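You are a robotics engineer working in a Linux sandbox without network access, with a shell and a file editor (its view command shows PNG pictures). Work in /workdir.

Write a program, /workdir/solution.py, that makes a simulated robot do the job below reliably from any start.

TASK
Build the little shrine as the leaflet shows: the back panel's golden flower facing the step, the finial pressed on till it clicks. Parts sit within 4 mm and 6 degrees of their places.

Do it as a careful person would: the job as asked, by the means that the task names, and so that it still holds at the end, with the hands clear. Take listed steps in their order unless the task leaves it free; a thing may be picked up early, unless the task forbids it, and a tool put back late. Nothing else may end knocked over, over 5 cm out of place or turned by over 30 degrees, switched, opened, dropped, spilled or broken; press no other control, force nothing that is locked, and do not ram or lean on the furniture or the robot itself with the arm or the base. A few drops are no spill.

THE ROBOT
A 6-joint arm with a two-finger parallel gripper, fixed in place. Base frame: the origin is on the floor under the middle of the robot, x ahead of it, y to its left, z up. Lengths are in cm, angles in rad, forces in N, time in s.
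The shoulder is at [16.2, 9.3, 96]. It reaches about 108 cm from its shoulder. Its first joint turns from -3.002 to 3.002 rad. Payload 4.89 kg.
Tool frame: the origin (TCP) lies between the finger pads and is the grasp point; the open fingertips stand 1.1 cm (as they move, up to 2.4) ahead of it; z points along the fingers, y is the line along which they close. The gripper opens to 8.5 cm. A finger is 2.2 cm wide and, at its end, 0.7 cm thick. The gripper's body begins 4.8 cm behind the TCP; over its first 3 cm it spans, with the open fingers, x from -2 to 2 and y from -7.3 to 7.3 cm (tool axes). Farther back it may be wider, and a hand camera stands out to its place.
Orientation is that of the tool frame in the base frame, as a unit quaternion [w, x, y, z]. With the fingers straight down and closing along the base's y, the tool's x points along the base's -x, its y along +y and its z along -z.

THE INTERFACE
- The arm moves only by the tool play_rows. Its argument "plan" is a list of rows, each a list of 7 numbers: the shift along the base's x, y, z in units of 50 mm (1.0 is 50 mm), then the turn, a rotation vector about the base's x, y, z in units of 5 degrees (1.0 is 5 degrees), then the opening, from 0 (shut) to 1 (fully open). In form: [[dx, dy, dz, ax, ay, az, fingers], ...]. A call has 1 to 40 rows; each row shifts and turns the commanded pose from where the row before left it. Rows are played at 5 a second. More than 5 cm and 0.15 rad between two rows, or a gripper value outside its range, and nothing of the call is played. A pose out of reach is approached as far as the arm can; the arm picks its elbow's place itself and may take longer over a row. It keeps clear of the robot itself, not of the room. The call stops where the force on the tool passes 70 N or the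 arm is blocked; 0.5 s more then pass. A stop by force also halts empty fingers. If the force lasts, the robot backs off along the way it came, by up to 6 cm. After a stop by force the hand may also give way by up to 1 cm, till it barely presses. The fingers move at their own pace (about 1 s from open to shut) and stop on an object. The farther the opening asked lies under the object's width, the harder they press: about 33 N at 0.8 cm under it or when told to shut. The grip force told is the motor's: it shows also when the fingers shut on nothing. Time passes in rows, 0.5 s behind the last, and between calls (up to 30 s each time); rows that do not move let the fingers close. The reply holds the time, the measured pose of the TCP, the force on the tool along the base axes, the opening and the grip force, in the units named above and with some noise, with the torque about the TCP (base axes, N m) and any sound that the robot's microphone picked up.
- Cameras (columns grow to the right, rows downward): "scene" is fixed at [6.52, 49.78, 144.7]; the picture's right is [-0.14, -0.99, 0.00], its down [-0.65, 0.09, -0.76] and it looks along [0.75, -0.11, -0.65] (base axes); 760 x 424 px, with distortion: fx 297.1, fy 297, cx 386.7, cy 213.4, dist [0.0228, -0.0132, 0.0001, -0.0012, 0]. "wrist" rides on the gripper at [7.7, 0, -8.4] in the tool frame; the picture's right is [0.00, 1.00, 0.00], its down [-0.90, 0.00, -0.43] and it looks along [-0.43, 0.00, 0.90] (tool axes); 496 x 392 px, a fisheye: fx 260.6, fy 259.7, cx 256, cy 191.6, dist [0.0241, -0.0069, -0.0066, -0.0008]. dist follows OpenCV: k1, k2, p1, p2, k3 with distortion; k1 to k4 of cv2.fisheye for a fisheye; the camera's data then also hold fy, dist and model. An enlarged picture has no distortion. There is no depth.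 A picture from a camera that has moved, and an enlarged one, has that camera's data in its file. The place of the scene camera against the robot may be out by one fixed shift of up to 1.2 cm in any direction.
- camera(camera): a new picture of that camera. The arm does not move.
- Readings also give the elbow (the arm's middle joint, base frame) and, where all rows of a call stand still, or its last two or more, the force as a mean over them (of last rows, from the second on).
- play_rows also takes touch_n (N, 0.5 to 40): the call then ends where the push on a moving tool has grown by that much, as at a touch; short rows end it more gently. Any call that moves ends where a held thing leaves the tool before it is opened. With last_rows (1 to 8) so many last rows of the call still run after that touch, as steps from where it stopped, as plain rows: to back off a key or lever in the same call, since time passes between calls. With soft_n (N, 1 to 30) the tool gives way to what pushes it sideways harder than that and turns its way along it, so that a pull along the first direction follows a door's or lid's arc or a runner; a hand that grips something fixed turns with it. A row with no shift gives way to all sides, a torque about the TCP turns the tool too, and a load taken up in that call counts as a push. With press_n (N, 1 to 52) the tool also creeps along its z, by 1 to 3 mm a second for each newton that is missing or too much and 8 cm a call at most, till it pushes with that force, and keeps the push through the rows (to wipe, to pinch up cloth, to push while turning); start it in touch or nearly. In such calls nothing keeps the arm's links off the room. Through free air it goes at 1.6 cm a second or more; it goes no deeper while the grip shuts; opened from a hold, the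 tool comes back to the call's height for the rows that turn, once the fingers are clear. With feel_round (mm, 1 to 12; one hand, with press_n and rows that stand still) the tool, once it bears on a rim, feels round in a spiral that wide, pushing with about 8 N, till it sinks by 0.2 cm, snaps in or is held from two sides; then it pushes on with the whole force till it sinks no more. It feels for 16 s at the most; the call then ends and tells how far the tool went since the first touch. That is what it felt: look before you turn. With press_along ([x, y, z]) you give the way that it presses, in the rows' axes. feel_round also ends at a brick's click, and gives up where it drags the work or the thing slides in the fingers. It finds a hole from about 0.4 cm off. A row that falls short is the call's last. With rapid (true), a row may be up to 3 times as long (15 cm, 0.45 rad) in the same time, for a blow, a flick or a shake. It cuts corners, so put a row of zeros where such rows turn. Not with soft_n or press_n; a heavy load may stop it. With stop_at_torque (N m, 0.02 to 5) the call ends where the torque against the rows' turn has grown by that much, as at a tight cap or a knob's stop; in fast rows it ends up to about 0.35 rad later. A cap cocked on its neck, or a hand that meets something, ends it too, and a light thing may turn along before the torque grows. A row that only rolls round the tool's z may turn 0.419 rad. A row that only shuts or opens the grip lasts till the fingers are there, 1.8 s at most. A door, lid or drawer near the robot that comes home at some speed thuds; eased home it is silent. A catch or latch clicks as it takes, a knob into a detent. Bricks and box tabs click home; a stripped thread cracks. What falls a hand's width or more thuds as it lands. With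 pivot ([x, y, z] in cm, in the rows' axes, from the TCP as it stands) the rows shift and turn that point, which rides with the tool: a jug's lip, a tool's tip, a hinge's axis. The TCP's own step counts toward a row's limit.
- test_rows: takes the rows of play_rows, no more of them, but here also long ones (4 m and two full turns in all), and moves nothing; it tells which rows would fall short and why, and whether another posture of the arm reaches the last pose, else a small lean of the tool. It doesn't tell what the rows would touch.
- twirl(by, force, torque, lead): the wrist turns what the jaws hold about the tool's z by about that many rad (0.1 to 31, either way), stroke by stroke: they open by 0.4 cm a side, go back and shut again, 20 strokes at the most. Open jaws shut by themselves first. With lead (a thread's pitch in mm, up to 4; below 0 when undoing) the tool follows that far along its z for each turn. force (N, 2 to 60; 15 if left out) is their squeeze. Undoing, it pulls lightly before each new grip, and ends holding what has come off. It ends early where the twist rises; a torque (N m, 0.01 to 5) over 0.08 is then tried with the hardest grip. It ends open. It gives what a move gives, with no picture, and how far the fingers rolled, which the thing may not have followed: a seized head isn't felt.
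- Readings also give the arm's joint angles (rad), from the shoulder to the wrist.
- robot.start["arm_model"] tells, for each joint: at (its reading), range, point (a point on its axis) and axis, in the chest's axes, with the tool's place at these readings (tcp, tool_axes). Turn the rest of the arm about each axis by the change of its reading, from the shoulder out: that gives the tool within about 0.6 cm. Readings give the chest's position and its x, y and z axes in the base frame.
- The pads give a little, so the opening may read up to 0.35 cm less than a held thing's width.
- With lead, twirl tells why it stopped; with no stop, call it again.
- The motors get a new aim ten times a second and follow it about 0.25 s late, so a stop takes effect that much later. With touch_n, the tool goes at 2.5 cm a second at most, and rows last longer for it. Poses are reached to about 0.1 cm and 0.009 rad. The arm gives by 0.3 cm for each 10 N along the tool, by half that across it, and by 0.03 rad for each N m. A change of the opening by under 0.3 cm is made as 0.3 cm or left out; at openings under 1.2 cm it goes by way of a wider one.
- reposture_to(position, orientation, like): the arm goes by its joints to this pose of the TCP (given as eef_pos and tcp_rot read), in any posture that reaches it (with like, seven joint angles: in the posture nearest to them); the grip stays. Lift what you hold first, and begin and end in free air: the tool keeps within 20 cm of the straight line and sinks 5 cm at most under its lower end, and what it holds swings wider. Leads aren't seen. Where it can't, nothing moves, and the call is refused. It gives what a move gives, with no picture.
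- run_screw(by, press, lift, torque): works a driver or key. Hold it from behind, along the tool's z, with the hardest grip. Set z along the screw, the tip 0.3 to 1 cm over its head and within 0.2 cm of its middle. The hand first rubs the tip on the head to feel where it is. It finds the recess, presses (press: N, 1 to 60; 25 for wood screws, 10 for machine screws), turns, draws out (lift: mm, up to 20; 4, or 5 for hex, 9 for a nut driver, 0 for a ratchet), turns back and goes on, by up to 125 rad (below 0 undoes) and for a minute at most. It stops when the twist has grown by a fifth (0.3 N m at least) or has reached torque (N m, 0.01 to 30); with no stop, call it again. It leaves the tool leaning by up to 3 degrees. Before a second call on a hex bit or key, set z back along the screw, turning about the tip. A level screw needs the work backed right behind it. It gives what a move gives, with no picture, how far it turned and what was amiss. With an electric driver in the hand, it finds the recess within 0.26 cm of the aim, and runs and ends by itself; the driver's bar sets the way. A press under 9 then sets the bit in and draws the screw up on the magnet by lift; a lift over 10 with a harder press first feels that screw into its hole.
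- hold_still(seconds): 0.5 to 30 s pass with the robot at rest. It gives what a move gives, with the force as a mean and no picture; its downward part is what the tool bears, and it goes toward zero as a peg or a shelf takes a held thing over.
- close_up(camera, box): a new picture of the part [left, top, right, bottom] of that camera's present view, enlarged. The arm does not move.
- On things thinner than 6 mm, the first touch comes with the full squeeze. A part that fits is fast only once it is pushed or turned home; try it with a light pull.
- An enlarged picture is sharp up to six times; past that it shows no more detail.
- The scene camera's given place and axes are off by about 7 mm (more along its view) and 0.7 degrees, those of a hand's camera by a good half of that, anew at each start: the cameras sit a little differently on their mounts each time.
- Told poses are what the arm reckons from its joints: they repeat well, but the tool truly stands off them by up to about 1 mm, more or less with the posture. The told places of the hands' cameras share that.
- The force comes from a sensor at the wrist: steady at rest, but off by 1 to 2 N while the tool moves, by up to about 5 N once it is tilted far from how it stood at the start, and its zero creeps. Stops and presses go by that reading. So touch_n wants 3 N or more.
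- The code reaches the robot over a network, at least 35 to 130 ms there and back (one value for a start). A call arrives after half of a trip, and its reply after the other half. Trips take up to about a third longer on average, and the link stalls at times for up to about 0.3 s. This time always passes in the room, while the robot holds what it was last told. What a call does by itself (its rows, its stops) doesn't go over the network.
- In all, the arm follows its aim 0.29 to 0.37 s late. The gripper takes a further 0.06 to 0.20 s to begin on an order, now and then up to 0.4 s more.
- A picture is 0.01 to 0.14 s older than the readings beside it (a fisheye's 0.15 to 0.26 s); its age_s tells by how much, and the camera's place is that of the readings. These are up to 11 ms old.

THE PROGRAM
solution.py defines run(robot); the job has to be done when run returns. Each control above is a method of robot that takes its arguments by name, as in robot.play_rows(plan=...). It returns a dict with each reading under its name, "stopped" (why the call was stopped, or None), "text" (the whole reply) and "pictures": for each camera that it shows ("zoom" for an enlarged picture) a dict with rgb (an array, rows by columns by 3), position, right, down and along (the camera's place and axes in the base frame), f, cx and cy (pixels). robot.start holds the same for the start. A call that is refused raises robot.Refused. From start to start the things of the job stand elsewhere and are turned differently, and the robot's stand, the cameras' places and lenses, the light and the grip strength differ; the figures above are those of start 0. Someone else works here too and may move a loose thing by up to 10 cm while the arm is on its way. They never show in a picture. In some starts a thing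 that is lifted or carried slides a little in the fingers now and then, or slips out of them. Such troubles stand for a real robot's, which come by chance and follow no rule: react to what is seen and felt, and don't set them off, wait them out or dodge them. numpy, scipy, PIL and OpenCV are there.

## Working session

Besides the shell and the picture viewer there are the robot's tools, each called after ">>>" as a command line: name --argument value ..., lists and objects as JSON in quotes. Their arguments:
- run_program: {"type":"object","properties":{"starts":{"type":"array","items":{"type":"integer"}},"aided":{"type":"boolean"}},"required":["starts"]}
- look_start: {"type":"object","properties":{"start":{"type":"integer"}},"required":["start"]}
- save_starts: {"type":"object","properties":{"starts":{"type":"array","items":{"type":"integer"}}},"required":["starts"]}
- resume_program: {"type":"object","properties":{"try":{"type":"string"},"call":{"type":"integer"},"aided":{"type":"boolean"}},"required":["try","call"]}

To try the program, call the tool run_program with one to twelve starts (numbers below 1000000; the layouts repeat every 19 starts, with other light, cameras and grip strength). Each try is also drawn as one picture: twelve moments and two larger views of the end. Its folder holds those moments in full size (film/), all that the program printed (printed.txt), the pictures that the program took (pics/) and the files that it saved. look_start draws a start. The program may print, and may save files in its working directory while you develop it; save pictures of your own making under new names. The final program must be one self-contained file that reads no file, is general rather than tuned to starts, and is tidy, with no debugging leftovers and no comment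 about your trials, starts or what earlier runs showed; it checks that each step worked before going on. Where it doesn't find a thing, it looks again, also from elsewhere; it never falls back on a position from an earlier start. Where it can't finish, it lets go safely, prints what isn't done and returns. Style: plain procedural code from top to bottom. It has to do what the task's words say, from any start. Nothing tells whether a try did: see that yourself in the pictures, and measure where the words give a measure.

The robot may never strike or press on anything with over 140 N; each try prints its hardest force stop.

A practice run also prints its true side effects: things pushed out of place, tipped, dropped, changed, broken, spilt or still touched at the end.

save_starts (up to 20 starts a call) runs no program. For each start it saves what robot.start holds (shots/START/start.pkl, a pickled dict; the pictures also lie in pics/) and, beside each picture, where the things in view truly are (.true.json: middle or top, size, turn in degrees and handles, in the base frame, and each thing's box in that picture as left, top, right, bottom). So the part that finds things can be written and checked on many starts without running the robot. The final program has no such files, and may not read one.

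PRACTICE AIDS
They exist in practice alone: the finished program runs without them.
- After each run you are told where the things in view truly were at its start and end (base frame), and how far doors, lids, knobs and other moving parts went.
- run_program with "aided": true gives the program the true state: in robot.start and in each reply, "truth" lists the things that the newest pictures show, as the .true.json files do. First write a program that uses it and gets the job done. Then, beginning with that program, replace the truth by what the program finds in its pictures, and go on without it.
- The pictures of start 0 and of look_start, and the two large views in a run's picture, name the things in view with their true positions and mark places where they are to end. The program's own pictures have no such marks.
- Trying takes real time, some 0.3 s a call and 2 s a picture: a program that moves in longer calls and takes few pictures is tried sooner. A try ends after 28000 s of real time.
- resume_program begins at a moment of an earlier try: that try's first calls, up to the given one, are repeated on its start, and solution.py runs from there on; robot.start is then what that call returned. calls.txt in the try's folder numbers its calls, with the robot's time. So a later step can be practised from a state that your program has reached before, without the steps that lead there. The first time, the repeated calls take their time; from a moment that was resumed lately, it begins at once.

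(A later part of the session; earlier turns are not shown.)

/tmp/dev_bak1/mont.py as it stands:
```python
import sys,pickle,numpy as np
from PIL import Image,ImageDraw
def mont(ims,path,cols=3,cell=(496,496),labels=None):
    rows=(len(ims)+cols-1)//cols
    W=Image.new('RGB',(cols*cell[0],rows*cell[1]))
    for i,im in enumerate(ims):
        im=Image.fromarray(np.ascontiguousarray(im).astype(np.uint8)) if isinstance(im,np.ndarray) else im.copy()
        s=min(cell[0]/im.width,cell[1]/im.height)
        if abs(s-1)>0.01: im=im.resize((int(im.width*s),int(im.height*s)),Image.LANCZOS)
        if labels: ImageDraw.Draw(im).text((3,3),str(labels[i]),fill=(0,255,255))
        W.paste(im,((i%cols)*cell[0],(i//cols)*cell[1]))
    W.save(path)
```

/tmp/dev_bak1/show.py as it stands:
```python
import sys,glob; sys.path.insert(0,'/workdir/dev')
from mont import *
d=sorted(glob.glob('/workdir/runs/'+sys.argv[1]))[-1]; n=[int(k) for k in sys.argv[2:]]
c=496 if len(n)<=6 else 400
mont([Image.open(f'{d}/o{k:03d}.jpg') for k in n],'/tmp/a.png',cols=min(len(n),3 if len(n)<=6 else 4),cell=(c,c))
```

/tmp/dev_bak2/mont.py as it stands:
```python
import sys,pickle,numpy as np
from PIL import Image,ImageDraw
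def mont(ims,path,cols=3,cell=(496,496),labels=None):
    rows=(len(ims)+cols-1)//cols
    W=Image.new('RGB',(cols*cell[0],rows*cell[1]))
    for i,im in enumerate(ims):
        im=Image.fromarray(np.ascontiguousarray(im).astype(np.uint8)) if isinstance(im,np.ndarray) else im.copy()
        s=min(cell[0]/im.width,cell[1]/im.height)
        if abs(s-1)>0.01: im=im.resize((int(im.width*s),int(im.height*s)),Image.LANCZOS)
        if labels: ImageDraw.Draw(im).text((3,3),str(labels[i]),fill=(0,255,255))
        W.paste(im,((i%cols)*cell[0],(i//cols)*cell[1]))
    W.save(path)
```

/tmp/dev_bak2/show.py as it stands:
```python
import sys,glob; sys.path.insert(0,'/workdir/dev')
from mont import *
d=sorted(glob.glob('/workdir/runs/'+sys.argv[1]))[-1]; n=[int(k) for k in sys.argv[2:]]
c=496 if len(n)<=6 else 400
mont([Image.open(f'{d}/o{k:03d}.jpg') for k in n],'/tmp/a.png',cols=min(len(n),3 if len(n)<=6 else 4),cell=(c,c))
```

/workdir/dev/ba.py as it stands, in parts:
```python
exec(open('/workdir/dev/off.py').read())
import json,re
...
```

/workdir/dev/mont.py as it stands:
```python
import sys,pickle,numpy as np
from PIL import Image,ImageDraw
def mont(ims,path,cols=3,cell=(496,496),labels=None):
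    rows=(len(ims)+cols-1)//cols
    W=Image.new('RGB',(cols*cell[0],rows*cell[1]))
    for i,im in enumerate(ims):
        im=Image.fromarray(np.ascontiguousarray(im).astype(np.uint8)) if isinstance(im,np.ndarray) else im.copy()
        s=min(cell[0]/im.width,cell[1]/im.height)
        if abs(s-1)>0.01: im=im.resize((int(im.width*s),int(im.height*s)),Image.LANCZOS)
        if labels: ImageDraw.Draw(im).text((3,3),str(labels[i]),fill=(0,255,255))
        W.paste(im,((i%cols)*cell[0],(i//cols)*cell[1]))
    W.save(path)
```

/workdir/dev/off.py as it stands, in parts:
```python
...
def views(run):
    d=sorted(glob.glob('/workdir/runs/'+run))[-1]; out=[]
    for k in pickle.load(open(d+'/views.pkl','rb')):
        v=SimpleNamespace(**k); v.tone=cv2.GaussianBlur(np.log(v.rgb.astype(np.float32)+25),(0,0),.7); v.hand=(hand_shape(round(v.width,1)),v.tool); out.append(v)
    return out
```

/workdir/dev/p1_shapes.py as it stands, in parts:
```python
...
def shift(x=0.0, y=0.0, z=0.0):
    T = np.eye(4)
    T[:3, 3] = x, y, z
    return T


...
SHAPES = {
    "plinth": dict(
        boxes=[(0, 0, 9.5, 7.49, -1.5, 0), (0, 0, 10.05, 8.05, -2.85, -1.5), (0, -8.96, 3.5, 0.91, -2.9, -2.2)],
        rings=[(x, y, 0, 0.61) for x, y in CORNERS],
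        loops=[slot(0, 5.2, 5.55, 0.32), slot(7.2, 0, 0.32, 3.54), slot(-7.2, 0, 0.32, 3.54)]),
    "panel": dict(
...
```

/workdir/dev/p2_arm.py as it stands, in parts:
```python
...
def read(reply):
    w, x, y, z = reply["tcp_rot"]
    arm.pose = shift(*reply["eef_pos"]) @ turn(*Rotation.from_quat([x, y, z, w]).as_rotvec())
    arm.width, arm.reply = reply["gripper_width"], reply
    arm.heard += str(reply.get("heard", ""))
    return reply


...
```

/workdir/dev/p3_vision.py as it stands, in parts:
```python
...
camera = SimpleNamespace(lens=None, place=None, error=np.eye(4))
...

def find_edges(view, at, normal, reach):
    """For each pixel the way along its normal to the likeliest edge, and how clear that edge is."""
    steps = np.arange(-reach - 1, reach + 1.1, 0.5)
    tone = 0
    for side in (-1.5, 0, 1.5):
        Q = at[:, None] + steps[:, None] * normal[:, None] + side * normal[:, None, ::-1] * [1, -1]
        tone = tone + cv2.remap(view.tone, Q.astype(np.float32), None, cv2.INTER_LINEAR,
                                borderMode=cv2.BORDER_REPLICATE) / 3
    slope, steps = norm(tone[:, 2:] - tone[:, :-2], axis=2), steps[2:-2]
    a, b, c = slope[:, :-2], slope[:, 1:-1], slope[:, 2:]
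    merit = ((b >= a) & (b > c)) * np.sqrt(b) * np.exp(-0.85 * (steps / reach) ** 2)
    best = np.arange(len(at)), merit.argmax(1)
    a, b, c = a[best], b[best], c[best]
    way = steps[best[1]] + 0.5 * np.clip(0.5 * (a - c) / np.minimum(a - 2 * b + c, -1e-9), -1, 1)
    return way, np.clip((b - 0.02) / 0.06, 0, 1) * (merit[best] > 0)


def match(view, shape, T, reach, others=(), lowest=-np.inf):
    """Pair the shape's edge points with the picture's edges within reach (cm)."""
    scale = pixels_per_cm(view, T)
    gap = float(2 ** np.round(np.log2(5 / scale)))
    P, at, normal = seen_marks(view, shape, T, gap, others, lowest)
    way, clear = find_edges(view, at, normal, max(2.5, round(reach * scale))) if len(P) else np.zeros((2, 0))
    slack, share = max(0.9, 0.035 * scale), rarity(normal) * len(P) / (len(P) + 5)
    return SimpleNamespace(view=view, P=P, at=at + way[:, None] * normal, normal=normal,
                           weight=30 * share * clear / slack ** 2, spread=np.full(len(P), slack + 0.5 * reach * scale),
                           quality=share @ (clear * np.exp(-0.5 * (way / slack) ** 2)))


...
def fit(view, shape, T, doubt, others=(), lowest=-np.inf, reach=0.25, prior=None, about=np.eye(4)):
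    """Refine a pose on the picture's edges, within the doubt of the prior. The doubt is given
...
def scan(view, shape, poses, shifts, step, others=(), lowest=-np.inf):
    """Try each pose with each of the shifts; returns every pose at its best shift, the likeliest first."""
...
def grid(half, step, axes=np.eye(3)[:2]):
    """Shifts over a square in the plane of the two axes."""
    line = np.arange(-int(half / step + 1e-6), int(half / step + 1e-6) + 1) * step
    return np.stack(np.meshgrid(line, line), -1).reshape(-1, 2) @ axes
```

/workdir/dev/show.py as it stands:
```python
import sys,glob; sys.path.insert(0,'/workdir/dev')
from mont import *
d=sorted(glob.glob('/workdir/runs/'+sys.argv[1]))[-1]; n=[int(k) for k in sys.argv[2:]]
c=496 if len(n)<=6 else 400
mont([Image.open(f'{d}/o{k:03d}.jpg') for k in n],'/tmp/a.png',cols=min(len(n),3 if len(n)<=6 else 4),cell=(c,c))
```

View /tmp/a.png

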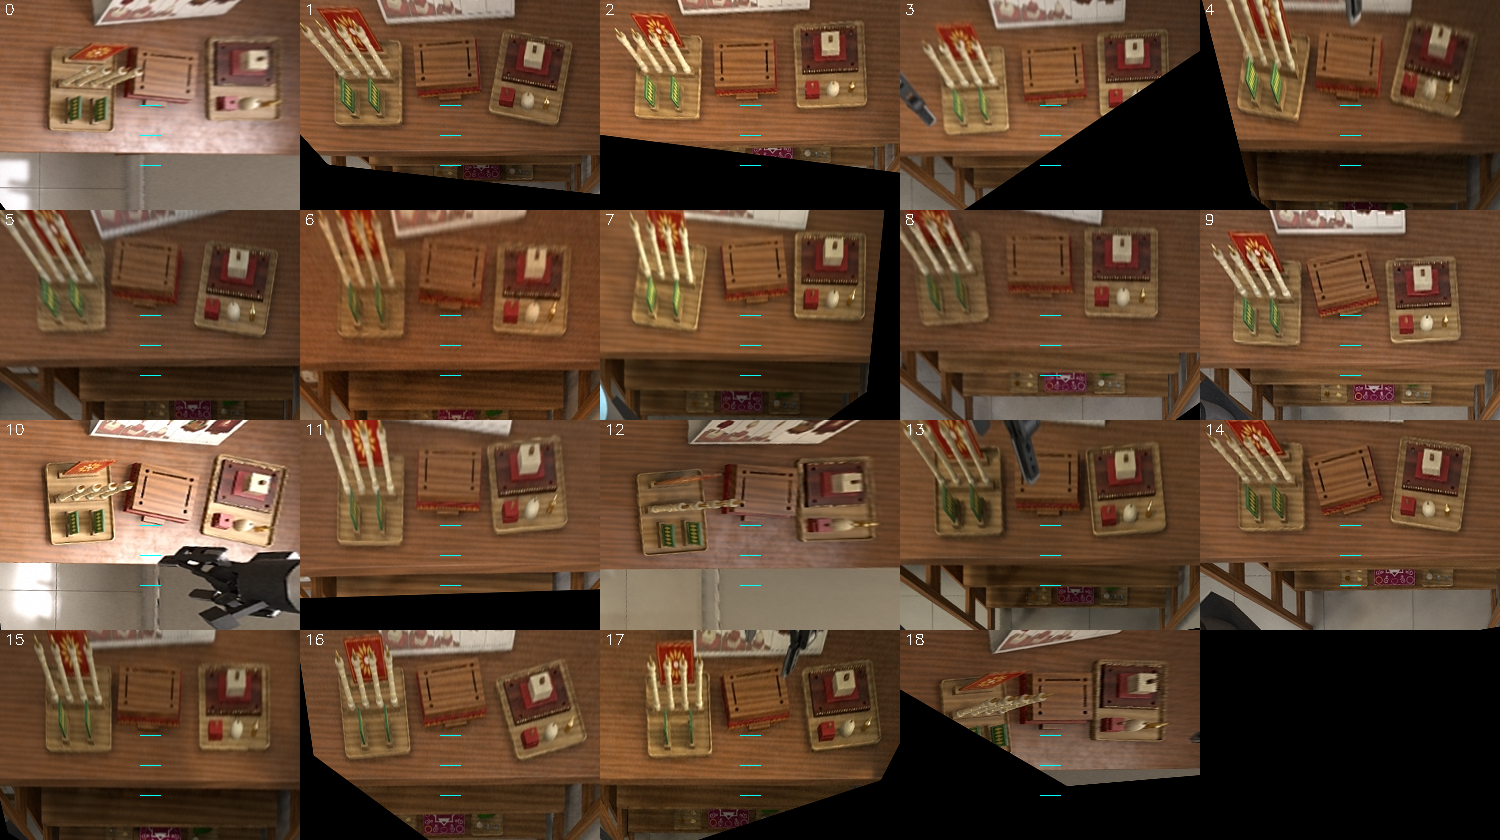

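```bash
cd /workdir && python dev/show.py '017_start4' 0 32 33 36 1 54
```

```text
(no output)
```

View /tmp/a.png

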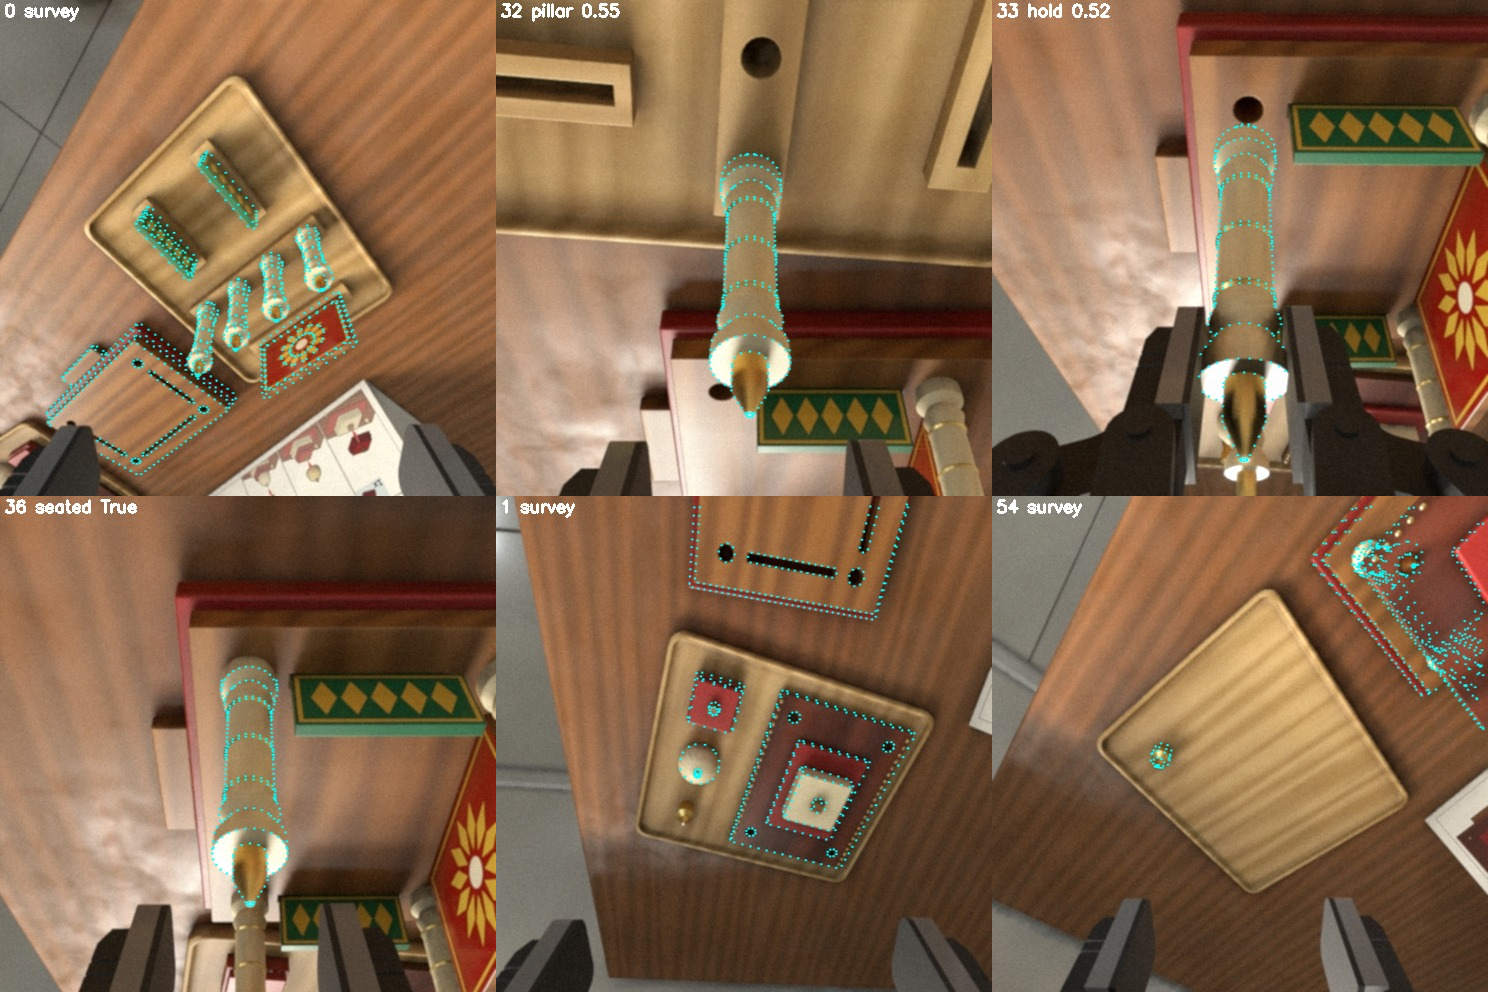

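```bash
cd /workdir && cat > /tmp/q.py <<'E'
exec(open('/workdir/dev/off.py').read())
src=open('/workdir/dev/p3_vision.py').read(); fe=src[src.index('def find_edges'):src.index('def match')]
rng=np.random.default_rng(0); V=[]
for r in ('017_start4','017_start1','015_start10','017_start9'):
    V+=[(r,v) for v in views(r) if v.what in('fit','seated') and v.kind in('pillar','finial','dome','tier') and not v.load]
offs=[shift(*(rng.uniform(2.5,4)*np.array([np.cos(a),np.sin(a)])),0) for a in rng.uniform(0,6.3,len(V))]
for lo,w in ((.02,.06),(.015,.04),(.012,.025)):
    exec(fe.replace('(b - 0.02) / 0.06',f'(b - {lo}) / {w}')); R={}
    for (r,v),o in zip(V,offs):
        camera.error=v.error; S=SHAPES[v.kind]; low=1.25 if v.kind=='pillar' else -1; D=[1,1,.02,.002,.002,.1]
        t=fit(v,S,v.T,D,(),low,.2)[1]
        g=scan(v,S,[o@v.T],grid(1.2,.15),.15,(),low); f=fit(v,S,g[0],D,(),low,.2)[1] if g else 0
        if t>.35: R.setdefault(v.kind,[]).append((t,f))
    print(lo,w,{k:'true %.2f/%.2f false %.2f/%.2f'%(np.min(x,0)[0],np.median(x,0)[0],np.median(x,0)[1],np.max(x,0)[1]) for k,x in R.items()})
E
python /tmp/q.py
```

```text
0.02 0.06 {'pillar': 'true 0.52/0.69 false 0.19/0.57', 'tier': 'true 0.51/0.77 false 0.23/0.56', 'dome': 'true 0.56/0.81 false 0.21/0.27', 'finial': 'true 0.78/0.87 false 0.20/0.33'}
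0.015 0.04 {'pillar': 'true 0.55/0.73 false 0.23/0.62', 'tier': 'true 0.53/0.79 false 0.30/0.60', 'dome': 'true 0.58/0.81 false 0.27/0.33', 'finial': 'true 0.81/0.90 false 0.24/0.40'}
0.012 0.025 {'pillar': 'true 0.57/0.76 false 0.29/0.65', 'tier': 'true 0.55/0.80 false 0.38/0.63', 'dome': 'true 0.59/0.81 false 0.31/0.44', 'finial': 'true 0.35/0.91 false 0.31/0.50'}
```

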